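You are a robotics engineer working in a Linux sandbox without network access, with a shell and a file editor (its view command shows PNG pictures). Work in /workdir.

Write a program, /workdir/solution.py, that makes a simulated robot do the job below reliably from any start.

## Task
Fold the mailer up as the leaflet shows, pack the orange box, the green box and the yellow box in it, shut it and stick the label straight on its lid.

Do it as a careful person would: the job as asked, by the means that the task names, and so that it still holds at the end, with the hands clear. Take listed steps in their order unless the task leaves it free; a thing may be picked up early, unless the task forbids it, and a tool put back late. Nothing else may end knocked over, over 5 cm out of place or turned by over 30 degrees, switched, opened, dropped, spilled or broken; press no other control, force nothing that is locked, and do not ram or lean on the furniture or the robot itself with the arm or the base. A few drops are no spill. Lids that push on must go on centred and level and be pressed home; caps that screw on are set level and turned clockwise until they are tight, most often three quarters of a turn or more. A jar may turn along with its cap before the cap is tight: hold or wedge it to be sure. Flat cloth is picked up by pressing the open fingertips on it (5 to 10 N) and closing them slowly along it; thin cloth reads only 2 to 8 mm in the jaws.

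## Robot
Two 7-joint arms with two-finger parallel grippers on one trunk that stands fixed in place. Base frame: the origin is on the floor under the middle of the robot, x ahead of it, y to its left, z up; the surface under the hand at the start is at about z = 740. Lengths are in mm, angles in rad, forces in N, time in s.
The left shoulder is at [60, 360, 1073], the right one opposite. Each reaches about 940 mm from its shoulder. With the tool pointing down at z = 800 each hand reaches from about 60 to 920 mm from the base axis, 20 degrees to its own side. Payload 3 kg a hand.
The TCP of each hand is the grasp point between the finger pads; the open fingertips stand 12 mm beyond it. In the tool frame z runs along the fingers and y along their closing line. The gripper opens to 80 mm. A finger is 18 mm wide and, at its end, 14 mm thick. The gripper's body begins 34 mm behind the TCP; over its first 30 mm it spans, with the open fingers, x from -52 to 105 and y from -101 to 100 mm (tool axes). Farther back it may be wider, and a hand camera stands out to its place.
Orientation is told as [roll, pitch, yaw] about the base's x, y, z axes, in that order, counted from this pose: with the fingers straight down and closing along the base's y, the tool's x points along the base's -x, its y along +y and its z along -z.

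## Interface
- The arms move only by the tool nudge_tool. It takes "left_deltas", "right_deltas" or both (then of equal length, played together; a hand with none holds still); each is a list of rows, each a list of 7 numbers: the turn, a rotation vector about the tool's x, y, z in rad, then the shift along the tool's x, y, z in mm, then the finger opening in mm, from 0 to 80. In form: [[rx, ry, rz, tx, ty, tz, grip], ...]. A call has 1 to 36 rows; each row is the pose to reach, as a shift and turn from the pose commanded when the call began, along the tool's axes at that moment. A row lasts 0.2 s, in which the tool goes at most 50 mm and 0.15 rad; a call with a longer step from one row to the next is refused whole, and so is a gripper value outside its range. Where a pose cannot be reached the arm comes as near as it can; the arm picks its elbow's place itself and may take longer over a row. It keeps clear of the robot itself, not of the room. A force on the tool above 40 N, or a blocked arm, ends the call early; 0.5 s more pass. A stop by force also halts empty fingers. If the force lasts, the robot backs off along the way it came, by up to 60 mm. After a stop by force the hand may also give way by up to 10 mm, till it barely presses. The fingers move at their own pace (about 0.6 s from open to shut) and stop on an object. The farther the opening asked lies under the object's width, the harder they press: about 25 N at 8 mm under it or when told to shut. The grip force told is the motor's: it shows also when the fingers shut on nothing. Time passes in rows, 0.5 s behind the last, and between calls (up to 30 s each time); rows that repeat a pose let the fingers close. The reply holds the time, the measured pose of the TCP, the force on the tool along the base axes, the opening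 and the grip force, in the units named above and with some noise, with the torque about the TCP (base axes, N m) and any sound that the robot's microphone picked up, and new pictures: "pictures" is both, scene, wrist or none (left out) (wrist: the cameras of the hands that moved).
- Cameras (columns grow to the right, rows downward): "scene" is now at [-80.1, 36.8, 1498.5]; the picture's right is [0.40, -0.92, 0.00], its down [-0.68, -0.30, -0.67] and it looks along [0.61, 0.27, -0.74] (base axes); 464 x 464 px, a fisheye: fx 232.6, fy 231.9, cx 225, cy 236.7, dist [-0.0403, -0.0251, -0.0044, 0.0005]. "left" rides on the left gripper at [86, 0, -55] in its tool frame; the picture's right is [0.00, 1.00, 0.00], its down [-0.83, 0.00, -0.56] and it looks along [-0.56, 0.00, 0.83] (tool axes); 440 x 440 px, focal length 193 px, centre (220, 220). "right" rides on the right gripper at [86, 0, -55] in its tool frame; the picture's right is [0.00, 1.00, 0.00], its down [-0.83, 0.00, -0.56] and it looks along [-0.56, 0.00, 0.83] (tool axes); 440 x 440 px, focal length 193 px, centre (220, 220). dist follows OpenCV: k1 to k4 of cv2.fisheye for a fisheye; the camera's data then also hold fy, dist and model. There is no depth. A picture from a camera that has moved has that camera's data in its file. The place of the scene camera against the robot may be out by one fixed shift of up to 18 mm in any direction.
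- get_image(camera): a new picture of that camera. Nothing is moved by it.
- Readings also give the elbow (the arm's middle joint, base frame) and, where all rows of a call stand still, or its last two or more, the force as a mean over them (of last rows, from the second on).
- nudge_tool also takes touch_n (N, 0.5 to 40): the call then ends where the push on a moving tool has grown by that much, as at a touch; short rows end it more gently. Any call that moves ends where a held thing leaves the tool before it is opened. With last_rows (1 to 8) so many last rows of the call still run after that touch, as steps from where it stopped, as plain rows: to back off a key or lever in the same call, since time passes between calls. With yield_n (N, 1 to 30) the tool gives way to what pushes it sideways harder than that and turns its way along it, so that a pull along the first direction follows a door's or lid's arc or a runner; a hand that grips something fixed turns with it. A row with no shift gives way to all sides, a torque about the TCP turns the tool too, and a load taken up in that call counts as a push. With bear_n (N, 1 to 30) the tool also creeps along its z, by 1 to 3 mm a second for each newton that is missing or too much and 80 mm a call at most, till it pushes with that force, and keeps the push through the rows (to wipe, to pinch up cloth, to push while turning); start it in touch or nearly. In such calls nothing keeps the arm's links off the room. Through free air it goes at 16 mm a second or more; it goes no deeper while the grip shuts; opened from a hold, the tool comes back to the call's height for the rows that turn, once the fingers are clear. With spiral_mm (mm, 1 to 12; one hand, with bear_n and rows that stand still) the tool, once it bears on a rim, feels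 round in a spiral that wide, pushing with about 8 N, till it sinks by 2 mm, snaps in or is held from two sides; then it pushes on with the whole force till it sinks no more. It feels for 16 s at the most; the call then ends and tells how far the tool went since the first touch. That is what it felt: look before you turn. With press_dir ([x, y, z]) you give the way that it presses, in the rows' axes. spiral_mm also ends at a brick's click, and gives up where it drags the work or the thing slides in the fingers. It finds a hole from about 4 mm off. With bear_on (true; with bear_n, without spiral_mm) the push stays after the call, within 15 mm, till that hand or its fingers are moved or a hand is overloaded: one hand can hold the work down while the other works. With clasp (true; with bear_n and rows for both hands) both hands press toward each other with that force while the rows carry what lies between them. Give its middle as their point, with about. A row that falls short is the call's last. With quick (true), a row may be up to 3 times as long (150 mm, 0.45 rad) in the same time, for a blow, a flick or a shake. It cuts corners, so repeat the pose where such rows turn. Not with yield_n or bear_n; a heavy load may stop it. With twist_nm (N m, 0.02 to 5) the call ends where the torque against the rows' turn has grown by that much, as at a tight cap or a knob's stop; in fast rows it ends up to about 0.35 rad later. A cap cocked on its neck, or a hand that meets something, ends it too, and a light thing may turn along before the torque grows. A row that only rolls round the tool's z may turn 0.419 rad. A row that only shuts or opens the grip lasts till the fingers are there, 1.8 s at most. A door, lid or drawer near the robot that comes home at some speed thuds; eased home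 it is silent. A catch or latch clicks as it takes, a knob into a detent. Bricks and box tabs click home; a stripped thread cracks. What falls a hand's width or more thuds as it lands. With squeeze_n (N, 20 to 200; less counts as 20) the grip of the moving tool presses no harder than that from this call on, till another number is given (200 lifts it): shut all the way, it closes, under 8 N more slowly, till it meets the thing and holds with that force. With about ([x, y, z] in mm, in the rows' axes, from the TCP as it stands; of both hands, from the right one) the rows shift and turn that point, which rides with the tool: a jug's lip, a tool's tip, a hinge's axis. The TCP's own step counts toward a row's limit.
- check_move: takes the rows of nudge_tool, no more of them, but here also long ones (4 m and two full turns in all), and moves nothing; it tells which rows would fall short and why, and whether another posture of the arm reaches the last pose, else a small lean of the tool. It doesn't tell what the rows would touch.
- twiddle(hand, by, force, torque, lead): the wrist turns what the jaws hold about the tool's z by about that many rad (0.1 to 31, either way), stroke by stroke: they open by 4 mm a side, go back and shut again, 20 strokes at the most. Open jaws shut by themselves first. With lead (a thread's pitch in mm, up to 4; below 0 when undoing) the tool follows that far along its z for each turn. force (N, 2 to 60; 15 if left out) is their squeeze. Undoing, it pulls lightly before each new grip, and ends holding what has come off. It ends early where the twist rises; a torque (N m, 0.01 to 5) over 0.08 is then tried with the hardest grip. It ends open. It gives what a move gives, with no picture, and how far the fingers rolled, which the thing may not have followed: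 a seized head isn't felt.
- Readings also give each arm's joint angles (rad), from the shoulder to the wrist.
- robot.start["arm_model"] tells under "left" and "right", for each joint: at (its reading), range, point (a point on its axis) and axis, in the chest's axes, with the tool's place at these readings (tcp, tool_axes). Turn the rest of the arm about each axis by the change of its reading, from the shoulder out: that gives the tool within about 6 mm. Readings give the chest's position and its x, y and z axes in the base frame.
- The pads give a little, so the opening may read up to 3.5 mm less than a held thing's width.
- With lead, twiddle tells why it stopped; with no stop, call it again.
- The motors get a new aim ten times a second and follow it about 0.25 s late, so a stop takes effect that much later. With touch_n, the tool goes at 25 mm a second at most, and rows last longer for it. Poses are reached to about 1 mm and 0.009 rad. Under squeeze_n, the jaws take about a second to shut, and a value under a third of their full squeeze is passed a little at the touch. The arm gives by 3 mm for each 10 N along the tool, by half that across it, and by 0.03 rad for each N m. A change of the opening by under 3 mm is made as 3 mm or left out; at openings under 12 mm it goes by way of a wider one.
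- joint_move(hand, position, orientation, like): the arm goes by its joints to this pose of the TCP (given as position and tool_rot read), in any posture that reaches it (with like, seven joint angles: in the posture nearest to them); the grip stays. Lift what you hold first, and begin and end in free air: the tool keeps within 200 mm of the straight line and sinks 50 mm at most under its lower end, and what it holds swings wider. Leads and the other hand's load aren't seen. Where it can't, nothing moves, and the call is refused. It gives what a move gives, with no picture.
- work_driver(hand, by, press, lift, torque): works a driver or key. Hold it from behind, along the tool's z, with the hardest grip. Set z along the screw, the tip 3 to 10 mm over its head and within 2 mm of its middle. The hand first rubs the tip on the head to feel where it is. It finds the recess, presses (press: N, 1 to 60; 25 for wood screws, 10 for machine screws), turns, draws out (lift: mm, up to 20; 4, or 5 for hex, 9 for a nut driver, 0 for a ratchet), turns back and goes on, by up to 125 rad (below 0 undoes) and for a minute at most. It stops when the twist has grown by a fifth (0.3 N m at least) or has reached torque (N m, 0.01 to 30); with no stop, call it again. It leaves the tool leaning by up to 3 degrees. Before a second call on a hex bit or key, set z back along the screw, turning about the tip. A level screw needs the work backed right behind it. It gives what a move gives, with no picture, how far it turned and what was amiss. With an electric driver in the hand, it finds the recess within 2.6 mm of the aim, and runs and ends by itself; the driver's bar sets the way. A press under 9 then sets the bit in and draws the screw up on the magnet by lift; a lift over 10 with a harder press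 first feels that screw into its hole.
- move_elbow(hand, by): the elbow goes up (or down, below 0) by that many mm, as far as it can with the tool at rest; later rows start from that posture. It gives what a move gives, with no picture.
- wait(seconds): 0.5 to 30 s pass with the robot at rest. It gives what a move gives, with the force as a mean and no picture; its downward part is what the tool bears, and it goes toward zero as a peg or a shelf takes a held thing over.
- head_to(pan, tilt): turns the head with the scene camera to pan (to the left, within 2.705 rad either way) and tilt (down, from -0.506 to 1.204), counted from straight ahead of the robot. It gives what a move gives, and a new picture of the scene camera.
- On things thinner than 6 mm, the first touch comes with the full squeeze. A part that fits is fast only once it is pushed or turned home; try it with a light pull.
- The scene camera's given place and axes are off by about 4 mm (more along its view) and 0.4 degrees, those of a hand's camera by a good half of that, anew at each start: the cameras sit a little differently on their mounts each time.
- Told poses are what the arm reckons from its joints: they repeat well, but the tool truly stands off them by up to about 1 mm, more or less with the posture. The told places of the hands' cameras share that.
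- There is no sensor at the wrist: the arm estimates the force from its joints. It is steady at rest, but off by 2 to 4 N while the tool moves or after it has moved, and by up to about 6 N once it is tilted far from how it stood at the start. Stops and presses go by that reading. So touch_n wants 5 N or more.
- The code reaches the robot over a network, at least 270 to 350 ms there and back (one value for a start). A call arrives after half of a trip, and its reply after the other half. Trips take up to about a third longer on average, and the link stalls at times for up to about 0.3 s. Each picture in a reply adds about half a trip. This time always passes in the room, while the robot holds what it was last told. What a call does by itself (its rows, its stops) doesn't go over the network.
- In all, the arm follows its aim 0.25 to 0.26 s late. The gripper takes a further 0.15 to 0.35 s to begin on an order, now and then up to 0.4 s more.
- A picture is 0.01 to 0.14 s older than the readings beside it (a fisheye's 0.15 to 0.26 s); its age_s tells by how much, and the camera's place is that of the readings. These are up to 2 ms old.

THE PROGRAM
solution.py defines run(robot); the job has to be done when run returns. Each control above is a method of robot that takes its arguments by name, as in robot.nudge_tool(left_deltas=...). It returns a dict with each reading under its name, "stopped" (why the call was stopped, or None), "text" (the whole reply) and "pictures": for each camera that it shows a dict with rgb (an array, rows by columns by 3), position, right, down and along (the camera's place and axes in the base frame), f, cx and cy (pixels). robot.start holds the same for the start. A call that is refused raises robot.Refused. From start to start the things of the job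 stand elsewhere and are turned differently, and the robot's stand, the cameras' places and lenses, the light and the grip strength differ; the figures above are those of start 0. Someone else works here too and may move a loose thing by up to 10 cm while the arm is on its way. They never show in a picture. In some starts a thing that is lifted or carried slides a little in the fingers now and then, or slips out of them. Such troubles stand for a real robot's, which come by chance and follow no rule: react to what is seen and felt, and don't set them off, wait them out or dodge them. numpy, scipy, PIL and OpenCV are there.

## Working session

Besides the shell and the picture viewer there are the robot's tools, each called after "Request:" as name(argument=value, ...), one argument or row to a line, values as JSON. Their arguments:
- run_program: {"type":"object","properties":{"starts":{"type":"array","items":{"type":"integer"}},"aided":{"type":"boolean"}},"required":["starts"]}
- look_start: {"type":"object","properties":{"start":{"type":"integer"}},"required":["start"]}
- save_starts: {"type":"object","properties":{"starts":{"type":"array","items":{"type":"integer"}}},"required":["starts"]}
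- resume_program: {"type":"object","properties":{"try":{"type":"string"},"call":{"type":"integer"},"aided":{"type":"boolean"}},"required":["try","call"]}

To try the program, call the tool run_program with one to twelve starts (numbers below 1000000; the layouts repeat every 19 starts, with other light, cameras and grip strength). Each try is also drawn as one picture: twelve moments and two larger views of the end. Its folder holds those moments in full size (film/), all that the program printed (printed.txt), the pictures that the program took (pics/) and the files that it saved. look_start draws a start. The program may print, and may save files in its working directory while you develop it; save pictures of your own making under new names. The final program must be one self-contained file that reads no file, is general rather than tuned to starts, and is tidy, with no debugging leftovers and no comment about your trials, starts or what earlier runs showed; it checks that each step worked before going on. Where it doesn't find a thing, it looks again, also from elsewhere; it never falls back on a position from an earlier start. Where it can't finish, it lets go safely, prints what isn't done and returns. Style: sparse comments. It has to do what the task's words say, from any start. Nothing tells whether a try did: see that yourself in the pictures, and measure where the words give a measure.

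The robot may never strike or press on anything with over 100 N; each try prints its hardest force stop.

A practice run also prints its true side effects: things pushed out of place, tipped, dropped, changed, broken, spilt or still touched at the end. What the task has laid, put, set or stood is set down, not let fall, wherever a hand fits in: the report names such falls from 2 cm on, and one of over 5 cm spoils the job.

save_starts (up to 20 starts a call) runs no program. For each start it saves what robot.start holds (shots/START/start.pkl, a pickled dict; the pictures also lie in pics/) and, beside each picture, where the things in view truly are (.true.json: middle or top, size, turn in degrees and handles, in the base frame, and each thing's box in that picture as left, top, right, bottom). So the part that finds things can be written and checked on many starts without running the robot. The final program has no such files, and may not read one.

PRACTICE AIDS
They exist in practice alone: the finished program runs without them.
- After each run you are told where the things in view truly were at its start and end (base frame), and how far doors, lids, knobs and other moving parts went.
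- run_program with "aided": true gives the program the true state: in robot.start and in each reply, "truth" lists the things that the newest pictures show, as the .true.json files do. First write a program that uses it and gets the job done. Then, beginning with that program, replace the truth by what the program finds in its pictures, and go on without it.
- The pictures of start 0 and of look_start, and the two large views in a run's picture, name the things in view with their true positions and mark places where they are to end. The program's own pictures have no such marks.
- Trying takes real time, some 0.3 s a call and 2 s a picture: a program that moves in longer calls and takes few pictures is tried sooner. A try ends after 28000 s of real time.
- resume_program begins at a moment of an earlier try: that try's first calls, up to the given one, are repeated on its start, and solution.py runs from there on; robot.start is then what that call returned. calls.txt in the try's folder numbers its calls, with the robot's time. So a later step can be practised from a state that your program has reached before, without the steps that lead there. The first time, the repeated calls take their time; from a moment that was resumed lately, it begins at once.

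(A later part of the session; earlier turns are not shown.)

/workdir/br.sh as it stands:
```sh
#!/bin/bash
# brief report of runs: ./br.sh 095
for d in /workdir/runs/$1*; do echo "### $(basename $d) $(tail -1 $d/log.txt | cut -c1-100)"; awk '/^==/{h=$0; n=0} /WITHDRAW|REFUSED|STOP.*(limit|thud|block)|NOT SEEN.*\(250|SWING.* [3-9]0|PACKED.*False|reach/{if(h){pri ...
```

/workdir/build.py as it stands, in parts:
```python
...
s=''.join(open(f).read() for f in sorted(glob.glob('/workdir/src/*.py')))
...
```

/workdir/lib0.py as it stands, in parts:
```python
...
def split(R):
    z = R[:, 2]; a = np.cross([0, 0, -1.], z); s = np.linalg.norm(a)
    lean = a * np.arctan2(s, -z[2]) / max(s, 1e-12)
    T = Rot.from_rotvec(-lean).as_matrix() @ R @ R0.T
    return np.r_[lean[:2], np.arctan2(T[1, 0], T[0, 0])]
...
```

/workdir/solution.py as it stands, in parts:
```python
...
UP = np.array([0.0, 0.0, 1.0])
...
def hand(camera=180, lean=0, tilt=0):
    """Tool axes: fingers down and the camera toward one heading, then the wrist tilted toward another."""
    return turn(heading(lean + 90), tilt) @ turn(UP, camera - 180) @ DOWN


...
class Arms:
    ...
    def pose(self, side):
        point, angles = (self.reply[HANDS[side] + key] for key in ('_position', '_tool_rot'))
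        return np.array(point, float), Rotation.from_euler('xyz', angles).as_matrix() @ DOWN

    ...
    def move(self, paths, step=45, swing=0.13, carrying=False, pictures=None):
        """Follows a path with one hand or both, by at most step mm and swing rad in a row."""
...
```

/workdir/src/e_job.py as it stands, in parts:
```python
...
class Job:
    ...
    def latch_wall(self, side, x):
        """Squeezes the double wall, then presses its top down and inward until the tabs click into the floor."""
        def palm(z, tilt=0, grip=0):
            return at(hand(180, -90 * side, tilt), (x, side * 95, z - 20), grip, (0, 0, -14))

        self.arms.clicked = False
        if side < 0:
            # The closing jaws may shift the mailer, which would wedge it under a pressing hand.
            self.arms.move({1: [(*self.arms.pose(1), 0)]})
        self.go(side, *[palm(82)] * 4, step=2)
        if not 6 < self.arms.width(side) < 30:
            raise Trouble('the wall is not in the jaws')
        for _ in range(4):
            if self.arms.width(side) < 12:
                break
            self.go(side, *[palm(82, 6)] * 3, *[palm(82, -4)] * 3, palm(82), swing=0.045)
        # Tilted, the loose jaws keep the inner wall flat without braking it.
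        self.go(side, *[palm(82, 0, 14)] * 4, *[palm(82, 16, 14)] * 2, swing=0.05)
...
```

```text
truly, at the start (base frame, mm): mailer middle [379.0, -63.0, 741.0], turned -89.0 degrees; orange box middle [602.0, -343.0, 756.0], turned 115.0 degrees; mailer inside top [383.0, -63.0, 743.0], turned -89.0 degrees; green box middle [524.0, -374.0, 756.0], turned 108.0 degrees; yellow box middle [446.0, -406.0, 756.0], turned 114.0 degrees; label middle [501.0, 381.0, 815.0], turned -83.0 degrees; mailer left lid wing middle [571.0, 55.0, 741.0], turned to 0.0 degrees (shut 90.0, open 0.0); mailer left back ear middle [473.0, 62.0, 741.0], turned to 0.0 degrees (shut 90.0, open 0.0); mailer lid middle [573.0, -59.0, 741.0], turned to -0.0 degrees (shut 90.0, open 0.0); mailer back wall middle [477.0, -61.0, 741.0], turned to -0.0 degrees (shut 90.0, open 0.0); mailer tuck flap middle [666.0, -57.0, 741.0], turned to -0.0 degrees (shut 90.0, open 0.0); service kit board middle [523.0, -375.0, 744.0], turned 112.0 degrees; mailer left outer wall middle [376.0, 72.0, 741.0], turned to 0.0 degrees (shut 90.0, open 0.0); mailer left wall top middle [376.0, 112.0, 741.0], turned to 0.0 degrees (shut 90.0, open 0.0); mailer right lid wing middle [576.0, -173.0, 741.0], turned to 0.0 degrees (shut 90.0, open 0.0); mailer left inner wall middle [375.0, 151.0, 741.0], turned to 0.0 degrees (shut 90.0, open 0.0)
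truly, at the end (base frame, mm): label middle [414.0, -49.0, 814.0], turned -86.0 degrees; mailer left wall top middle [403.0, 44.0, 815.0], turned to 89.6 degrees (shut 90.0, open 0.0); mailer left lid wing middle [406.0, 36.0, 785.0], turned to 89.2 degrees (shut 90.0, open 0.0); mailer left outer wall middle [403.0, 47.0, 778.0], turned to 89.6 degrees (shut 90.0, open 0.0); mailer lid middle [412.0, -51.0, 812.0], turned to 91.5 degrees (shut 90.0, open 0.0); service kit board middle [523.0, -375.0, 744.0], turned 112.0 degrees; mailer back wall middle [472.0, -46.0, 778.0], turned to 90.7 degrees (shut 90.0, open 0.0); mailer front wall middle [350.0, -56.0, 778.0], turned to 89.4 degrees (shut 90.0, open 0.0); label feeder middle [527.0, 384.0, 777.0], turned -83.0 degrees; mailer right wall top middle [419.0, -146.0, 814.0], turned to 93.8 degrees (shut 90.0, open 0.0); mailer right outer wall middle [419.0, -150.0, 778.0], turned to 89.6 degrees (shut 90.0, open 0.0); mailer right inner wall middle [419.0, -142.0, 778.0], turned to 85.6 degrees (shut 90.0, open 0.0)
truly, parts that move: mailer left lid wing turns from 90 (shut) to 0 (open) degrees: 0 at the start, 0 to 150.1 on the way, 89.2 at the end; mailer left back ear turns from 90 (shut) to 0 (open) degrees: 0 at the start, -19.3 to 147.7 on the way, 90 at the end; mailer lid turns from 90 (shut) to 0 (open) degrees: -0 at the start, -2.6 to 91.5 on the way, 91.5 at the end; mailer back wall turns from 90 (shut) to 0 (open) degrees: -0 at the start, -0 to 144.5 on the way, 90.7 at the end; mailer tuck flap turns from 90 (shut) to 0 (open) degrees: -0 at the start, -1.2 to 114.9 on the way, 88.4 at the end; mailer left outer wall turns from 90 (shut) to 0 (open) degrees: 0 at the start, -1.2 to 90.4 on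 the way, 89.6 at the end; mailer left wall top turns from 90 (shut) to 0 (open) degrees: 0 at the start, -0.9 to 94.9 on the way, 89.6 at the end; mailer right lid wing turns from 90 (shut) to 0 (open) degrees: 0 at the start, -3.8 to 156 on the way, 91.1 at the end
done

start 29: the program ran to its end; ended at 1014 s after 278 calls; force stops 0; side effects: none; picture: runs/104_start29/film.png
truly, at the start (base frame, mm): mailer middle [550.0, 70.0, 741.0], turned -55.0 degrees; orange box middle [550.0, -244.0, 756.0], turned -86.0 degrees; mailer inside top [553.0, 72.0, 743.0], turned -55.0 degrees; green box middle [634.0, -243.0, 756.0], turned -93.0 degrees; yellow box middle [718.0, -243.0, 756.0], turned -87.0 degrees; label middle [664.0, 475.0, 815.0], turned -93.0 degrees; mailer left back ear middle [557.0, 226.0, 741.0], turned to 0.0 degrees (shut 90.0, open 0.0); mailer left lid wing middle [642.0, 276.0, 741.0], turned to 0.0 degrees (shut 90.0, open 0.0); mailer left outer wall middle [471.0, 180.0, 741.0], turned to 0.0 degrees (shut 90.0, open 0.0); mailer back wall middle [630.0, 127.0, 741.0], turned to -0.0 degrees (shut 90.0, open 0.0); mailer left wall top middle [448.0, 212.0, 741.0], turned to 0.0 degrees (shut 90.0, open 0.0); mailer lid middle [708.0, 183.0, 741.0], turned to -0.0 degrees (shut 90.0, open 0.0); mailer left inner wall middle [425.0, 244.0, 741.0], turned to 0.0 degrees (shut 90.0, open 0.0); service kit board middle [635.0, -243.0, 744.0], turned -89.0 degrees; mailer right front ear middle [542.0, -86.0, 741.0], turned to -0.0 degrees (shut 90.0, open 0.0); label feeder middle [690.0, 474.0, 777.0], turned -93.0 degrees
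truly, at the end (base frame, mm): label middle [487.0, 111.0, 814.0], turned -89.0 degrees; service kit board middle [635.0, -243.0, 744.0], turned -89.0 degrees; label feeder middle [690.0, 474.0, 777.0], turned -93.0 degrees; mailer left wall top middle [485.0, 204.0, 815.0], turned to 86.0 degrees (shut 90.0, open 0.0); mailer right wall top middle [492.0, 14.0, 815.0], turned to 82.7 degrees (shut 90.0, open 0.0); mailer left outer wall middle [485.0, 208.0, 778.0], turned to 89.6 degrees (shut 90.0, open 0.0); mailer right outer wall middle [492.0, 11.0, 778.0], turned to 89.7 degrees (shut 90.0, open 0.0); mailer left lid wing middle [487.0, 196.0, 785.0], turned to 90.0 degrees (shut 90.0, open 0.0); mailer left inner wall middle [485.0, 200.0, 779.0], turned to 93.4 degrees (shut 90.0, open 0.0); mailer right inner wall middle [492.0, 18.0, 779.0], turned to 96.7 degrees (shut 90.0, open 0.0); mailer lid middle [489.0, 109.0, 812.0], turned to 91.5 degrees (shut 90.0, open 0.0); mailer back wall middle [549.0, 111.0, 778.0], turned to 90.7 degrees (shut 90.0, open 0.0); mailer front wall middle [427.0, 107.0, 778.0], turned to 89.4 degrees (shut 90.0, open 0.0)
truly, parts that move: mailer left back ear turns from 90 (shut) to 0 (open) degrees: 0 at the start, -18.4 to 144.5 on the way, 89.5 at the end; mailer left lid wing turns from 90 (shut) to 0 (open) degrees: 0 at the start, -1.5 to 154.5 on the way, 90 at the end; mailer left outer wall turns from 90 (shut) to 0 (open) degrees: 0 at the start, -1 to 90.4 on the way, 89.6 at the end; mailer back wall turns from 90 (shut) to 0 (open) degrees: -0 at the start, -0 to 144.2 on the way, 90.7 at the end; mailer left wall top turns from 90 (shut) to 0 (open) degrees: 0 at the start, -1.3 to 88.5 on the way, 86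 at the end; mailer lid turns from 90 (shut) to 0 (open) degrees: -0 at the start, -3 to 91.5 on the way, 91.5 at the end; mailer left inner wall turns from 90 (shut) to 0 (open) degrees: 0 at the start, 0 to 134.7 on the way, 93.4 at the end; mailer right front ear turns from 90 (shut) to 0 (open) degrees: -0 at the start, -46.9 to 150.8 on the way, 89.6 at the end
done
```

```bash
cd /workdir; ./br.sh 104 200; for r in runs/104*; do echo -n "$(basename $r): "; grep -E "^==|SEEN" $r/log.txt | awk '/^==/{if(n>1) printf "%s:%d ", s, n; s=$2; n=0} /SEEN/{n++} END{print ""}'; done; grep -h PACKED runs/104*/log.txt | sed 's/array//; s/  */ /g' | awk '{printf "%s |", $0; if(NR%3==0) print ""}' | sed 's/PACKED//g; s/\. /,/g' | cut -c1-200
```

```text
### 104_start19 DONE
### 104_start23 DONE
== 8 fold and lock the left wall call 109
132 t=479 latch_wall:1126  l[6] e=0.1,-2.7,-1.1 w=12.8 g=13 STOP row 3 (right hand): F 40 N 
   WITHDRAW row 3 (right hand): the force on the tool passed  fold_wall:1066 latch_wall:1126
### 104_start24 DONE
### 104_start26 DONE
### 104_start27 DONE
### 104_start28 DONE
== 13 pack the yellow box call 227
   WITHDRAW row 4 (right hand): the held thing left the tool; pack:1222
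   PACKED yellow False (array([  43., -382.,   16.]), 118.0, 0)
### 104_start29 DONE
### 104_start34 DONE
### 104_start35 DONE
### 104_start36 DONE
### 104_start37 DONE
104_start19: 1:3 6:2 10:2 
104_start23: 0:2 1:3 5:2 6:2 8:2 
104_start24: 0:2 1:3 3:2 5:2 6:2 8:2 
104_start26: 0:2 1:3 6:2 
104_start27: 0:2 1:3 6:2 
104_start28: 0:2 1:3 3:2 4:2 5:2 6:2 8:2 13:2 
104_start29: 0:2 1:3 6:2 
104_start34: 0:2 1:3 6:2 
104_start35: 0:2 1:3 4:2 6:2 
104_start36: 0:2 1:3 3:2 6:2 8:2 
104_start37: 0:2 1:3 3:2 4:2 5:2 6:2 
  orange True (([ 5., -48., 11.]), 177.0, 0) |  green True (([ 3., 48., 11.]), -178.0, 0) |  yellow True (([-3., 2., 11.]), 180.0, 0) |
  orange True (([ 8., -46., 11.]), 177.0, 0) |  green True (([ 5., 49., 11.]), -177.0, 0) |  yellow True (([ 0., 1., 11.]), 180.0, 0) |
  orange True (([ 6., -46., 11.]), -2.0, 0) |  green True (([ 2., 48., 11.]), 3.0, 0) |  yellow True (([ 1., 2., 11.]), 0.0, 0) |
  orange True (([ 6., -47., 11.]), 176.0, 0) |  green True (([ 2., 48., 11.]), -177.0, 0) |  yellow True (([ 0., 1., 11.]), 180.0, 0) |
  orange True (([ 5., -47., 11.]), 177.0, 0) |  green True (([ 3., 48., 11.]), -178.0, 0) |  yellow True (([-2., 1., 11.]), -180.0, 0) |
  orange True (([ 6., -46., 11.]), -4.0, 0) |  green True (([ 3., 48., 11.]), 1.0, 0) |  yellow False (([ 43., -382., 16.]), 118.0, 0) |
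  yellow True (([ 1., -1., 11.]), -1.0, 0) |  orange True (([ 8., -48., 11.]), 177.0, 0) |  green True (([ 4., 49., 11.]), -177.0, 0) |
  yellow True (([-0., -1., 11.]), 179.0, 0) |  orange True (([ 5., -47., 11.]), -4.0, 0) |  green True (([ 4., 49., 11.]), 2.0, 0) |
  yellow True (([-2., 1., 11.]), 1.0, 0) |  orange True (([ 6., -45., 11.]), 176.0, 0) |  green True (([ 5., 47., 11.]), -178.0, 0) |
  yellow True (([ 3., 0., 11.]), -179.0, 0) |  orange True (([ 8., -47., 11.]), -4.0, 0) |  green True (([ 5., 48., 11.]), 2.0, 0) |
  yellow True (([ 1., -0., 11.]), -1.0, 0) |  orange True (([ 7., -47., 11.]), 177.0, 0) |  green True (([ 3., 48., 11.]), -178.0, 0) |
  yellow True (([-2., 1., 11.]), -180.0, 0) |
```

```bash
cd /workdir && sed -n '/^== 8/,/^== 9/p' runs/104_start23/log.txt | tail -32 | cut -c1-220; sed -n '/^== 13/,/^== 14/p' runs/104_start28/log.txt | cut -c1-220 | head -24; sed -n '/^== 0/,/^== 1 /p' runs/104_start27/log.txt | cut -c1-200
```

```text
129 t=474 roll_wall:1115  l[4] e=-0.1,-0.3,0.9 w=19.8 STOP stopped in row 4 (left hand): the held thing left the tool; the commanded pose is now the 
130 t=476 roll_wall:1115  r[5] e=1.2,-1.4,9.2 w=79.9 rF=-3,-2,31 
131 t=477 roll_wall:1115  l[1] e=-0.3,-0.4,0.7 w=19.8 rF=-3,-2,31 
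132 t=479 latch_wall:1126  l[6] e=0.1,-2.7,-1.1 w=12.8 g=13 STOP stopped in row 3 (right hand): the force on the tool passed its limit at 40 N (the reading
   WITHDRAW stopped in row 3 (right hand): the force on the tool passed  attempt:1353 <lambda>:1400 fold_wall:1066 latch_wall:1126 go:710 both:707 move:559
133 t=483 withdraw:772  l[13] e=-0.1,-0.6,0.4 w=26.6 
134 t=486 withdraw:772  r[13] e=0.3,0.3,-1.1 w=79.9 
135 t=490 overview:788  l[17] e=0.1,-0.4,-0.1 w=79.6 r[17] e=0.3,0.0,-0.5 w=79.9 
   SEEN (432.1,36.1,-1.1) true (432.0,38.0,-1.0) tilt 0 ov=0.95 F=93/? B=86/86 lFE=90/88 lBE=89/86 lO=50/51 lT=3/25 lI=97/74 rFE=90/? rBE=92/88 rW=24/26 cpu 2.5
   ROOM left wall now 8 best (445.4,195.0,0.0) 15
136 t=497 press:732  r[7] e=-1.3,-0.6,-0.8 w=79.9 
137 t=499 press:733  r[7] e=-0.1,-0.7,6.5 w=79.7 rF=-6,-0,19 
138 t=500 press:735  r[2] e=-0.1,-0.7,8.8 w=79.7 rF=-8,-1,25 
139 t=504 roll_wall:1112  l[15] e=-1.0,1.1,-0.3 w=0.0 rF=-8,1,25 
140 t=512 roll_wall:1113  l[36] e=0.5,-0.2,-0.4 w=52.0 rF=-4,0,25 
141 t=515 roll_wall:1113  l[7] e=-0.3,-0.9,-0.0 w=42.1 rF=-4,-0,24 
142 t=518 roll_wall:1114  l[10] e=0.3,0.3,0.0 w=42.5 rF=-5,-0,25 
143 t=519 roll_wall:1115  l[4] e=-0.3,-0.9,-0.4 w=18.7 rF=-4,-5,24 
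144 t=521 latch_wall:1126  l[6] e=0.2,-0.2,-0.5 w=8.5 g=44 rF=-3,-5,24 
145 t=524 latch_wall:1134  l[11] e=0.2,-2.8,0.1 w=14.8 g=6 lF=1,-9,-2 rF=-3,-0,24 
146 t=528 latch_wall:1135  l[12] e=0.5,-2.3,9.9 w=15.1 g=7 lF=-6,2,28 rF=-2,-1,24  heard: click, click
147 t=530 let_go:753  lF=-6,4,28 r[5] e=-0.9,-0.8,1.2 w=79.9 
148 t=536 latch_wall:1139  lF=-3,1,25 r[22] e=0.7,-0.2,-0.0 w=0.0 
149 t=538 latch_wall:1140  lF=-3,2,25 r[9] e=0.2,0.0,-0.3 w=0.0 
150 t=541 latch_wall:1144  l[12] e=-0.3,-0.7,-0.5 w=30.2 
151 t=543 latch_wall:1146  r[3] e=-0.3,0.4,-1.2 w=0.0 
152 t=545 let_go:753  r[5] e=-0.0,-0.0,0.6 w=0.0 
153 t=550 overview:788  l[24] e=-0.2,1.2,-0.9 w=79.7 r[24] e=0.5,-0.3,-0.2 w=79.7 
154 t=552 overview:791  l[4] e=-0.4,-0.5,1.4 w=79.7 
155 t=555 unwind:572  lq=0.3,-0.4,-0.5,2.6,0.0,1.0,-1.7 
   SEEN (433.2,39.0,-1.0) true (433.0,40.0,-1.0) tilt 0 ov=0.96 F=92/? B=92/91 lFE=85/? lBE=83/? lO=89/90 lT=70/95 lI=103/86 rFE=90/88 rBE=92/88 rW=24/26 cpu 1.0
== 9 flatten the right wing call 155
== 13 pack the yellow box call 227
   ROOM pack now 8 best (485.8,-45.0,0.0) 22
228 t=812 pick:1190  l[4] e=-0.7,0.7,-0.6 w=79.9 
229 t=815 box_view:1172  r[7] e=-0.2,0.8,-0.2 w=79.9 
   BOX yellow (445.2,-405.1,114.2) true ([446.0, -406.0, 756.0], 114.0, 0)
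230 t=818 box_view:1172  r[6] e=-0.2,-0.0,-0.7 w=52.1 
   BOX yellow (445.1,-405.5,114.2) true ([446.0, -406.0, 756.0], 114.0, 0)
231 t=820 box_view:1172  r[3] e=0.0,-0.5,1.1 w=52.1 
   BOX yellow (444.7,-405.1,114.1) true ([446.0, -406.0, 756.0], 114.0, 0)
232 t=825 pick:1200  r[13] e=0.3,-0.4,0.1 w=35.3 g=26 
233 t=826 pack:1222  r[4] e=0.0,-0.2,0.4 w=0.0 STOP stopped in row 4 (right hand): the held thing left the tool; the commanded pose is now the
   WITHDRAW stopped in row 4 (right hand): the held thing left the tool; attempt:1353 <lambda>:1387 pack:1222 go:710 both:707 move:559
234 t=830 withdraw:772  r[13] e=-0.0,-0.3,-0.0 w=0.0 
235 t=832 overview:788  l[7] e=-0.6,-0.5,0.3 w=79.9 r[7] e=-0.2,0.3,0.0 w=79.5 
   SEEN (418.7,-48.9,-0.1) true (419.0,-51.0,0.0) tilt 0 ov=0.87 F=90/? B=90/? lFE=85/? lBE=85/? lO=91/90 lT=66/91 lI=104/89 rFE=85/? rBE=84/? rW=-2/-3 rO=90/90 rT=67/82 rI=104/97 cpu 0.5
   PACKED yellow False (array([  43., -382.,   16.]), 118.0, 0)
   ROOM pack now 8 best (485.8,-45.0,0.0) 22
236 t=836 pick:1190  l[4] e=0.5,0.6,0.3 w=79.9 
237 t=838 box_view:1172  r[7] e=0.2,-0.6,0.2 w=79.5 
   BOX yellow (461.0,-431.0,118.2) true ([461.0, -431.0, 756.0], 118.0, 0)
238 t=840 box_view:1172  r[6] e=-0.1,0.3,-0.5 w=51.5 
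   BOX yellow (460.5,-431.0,118.1) true ([461.0, -431.0, 756.0], 118.0, 0)
239 t=842 box_view:1172  r[3] e=-0.1,0.0,-0.0 w=51.5 
   BOX yellow (460.4,-431.3,118.3) true ([461.0, -431.0, 756.0], 118.0, 0)
== 0 find the things call 0
1 t=2 survey:809  
2 t=6 overview:788  l[15] e=0.1,-0.4,0.1 w=80.0 r[15] e=0.5,0.1,-0.5 w=80.0 
   NOT SEEN span None true (518.0,-83.0,13.0)
   SEEN (518.7,-82.0,12.4) true (518.0,-83.0,13.0) tilt 0 ov=0.96 cpu 0.9
3 t=12 overview:788  l[15] e=0.2,-0.0,-0.4 w=80.0 r[15] e=0.3,0.3,0.2 w=80.0 
4 t=16 overview:788  l[10] e=-0.1,0.2,0.1 w=80.0 r[10] e=-0.6,-0.7,0.2 w=80.0 
   table (401.1,0.0,0.0) board (651.6,-427.0,120.6) label (649.1,324.0,18.0) ('scene', array([-3.9, -0.4,  9.5,  0. , -0.2, -0.2, -0.1])) ('right', array([-0.6, -0.8, -1. ,  0. ,  0.2, -0.1,  0.3])) (
== 1 lay the blank square call 4
```

```bash
cd /workdir && python3 - <<'E'
p='src/e_job.py'; s=open(p).read()
def R(a,b):
    global s
    assert s.count(a)==1,(a,s.count(a)); s=s.replace(a,b)
R('''        if side < 0:
            # The closing jaws may shift the mailer, which would wedge it under a pressing hand.
            self.arms.move({1: [(*self.arms.pose(1), 0)]})
''','''        # The closing jaws shift the mailer a little, so the holding hand eases off.
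        point, axes = self.arms.pose(-side)
        self.arms.move({-side: [(point - 3 * UP, axes, 80) if side > 0 else (point, axes, 0)]})
''')
open(p,'w').write(s)
E
python3 - <<'E'
import glob,re
for r in sorted(glob.glob('/workdir/runs/09[2-5]_*')+glob.glob('/workdir/runs/104*')):
    L=open(r+'/log.txt').read().split('\n'); st=None; out=[]; last={}
    for l in L:
        if l.startswith('=='): st=int(l.split()[1])
        m=re.search(r'SEEN.*true \(([-\d.]+),([-\d.]+),([-\d.]+)\)',l)
        if m and st in (0,1): out.append(tuple(round(float(x)) for x in m.groups()))
        m=re.search(r'BOX (\w+) .*true \(\[([-\d.]+), ([-\d.]+)',l)
        if m:
            p=(float(m[2]),float(m[3]))
            if m[1] in last and abs(p[0]-last[m[1]][0])+abs(p[1]-last[m[1]][1])>4: print('   box moved',r[-12:],st,m[1],last[m[1]],p)
            last[m[1]]=p
    u=[o for i,o in enumerate(out) if i==0 or o!=out[i-1]]
    if len(u)>2: print(r[-12:],u)
E
python3 build.py final; wc solution.py
```

```text
   box moved s/093_start1 13 yellow (705.0, -290.0) (687.0, -282.0)
   box moved s/093_start4 13 yellow (676.0, -340.0) (610.0, -310.0)
   box moved s/093_start4 13 yellow (610.0, -310.0) (604.0, -307.0)
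   box moved /095_start14 13 yellow (698.0, -414.0) (642.0, -452.0)
   box moved /095_start14 13 yellow (642.0, -452.0) (635.0, -456.0)
   box moved s/095_start6 12 green (533.0, -278.0) (558.0, -296.0)
   box moved s/095_start6 12 green (558.0, -296.0) (555.0, -298.0)
   box moved /104_start28 13 yellow (446.0, -406.0) (461.0, -431.0)
   box moved /104_start36 13 yellow (457.0, -298.0) (543.0, -288.0)
 1423  9434 72648 solution.py
```

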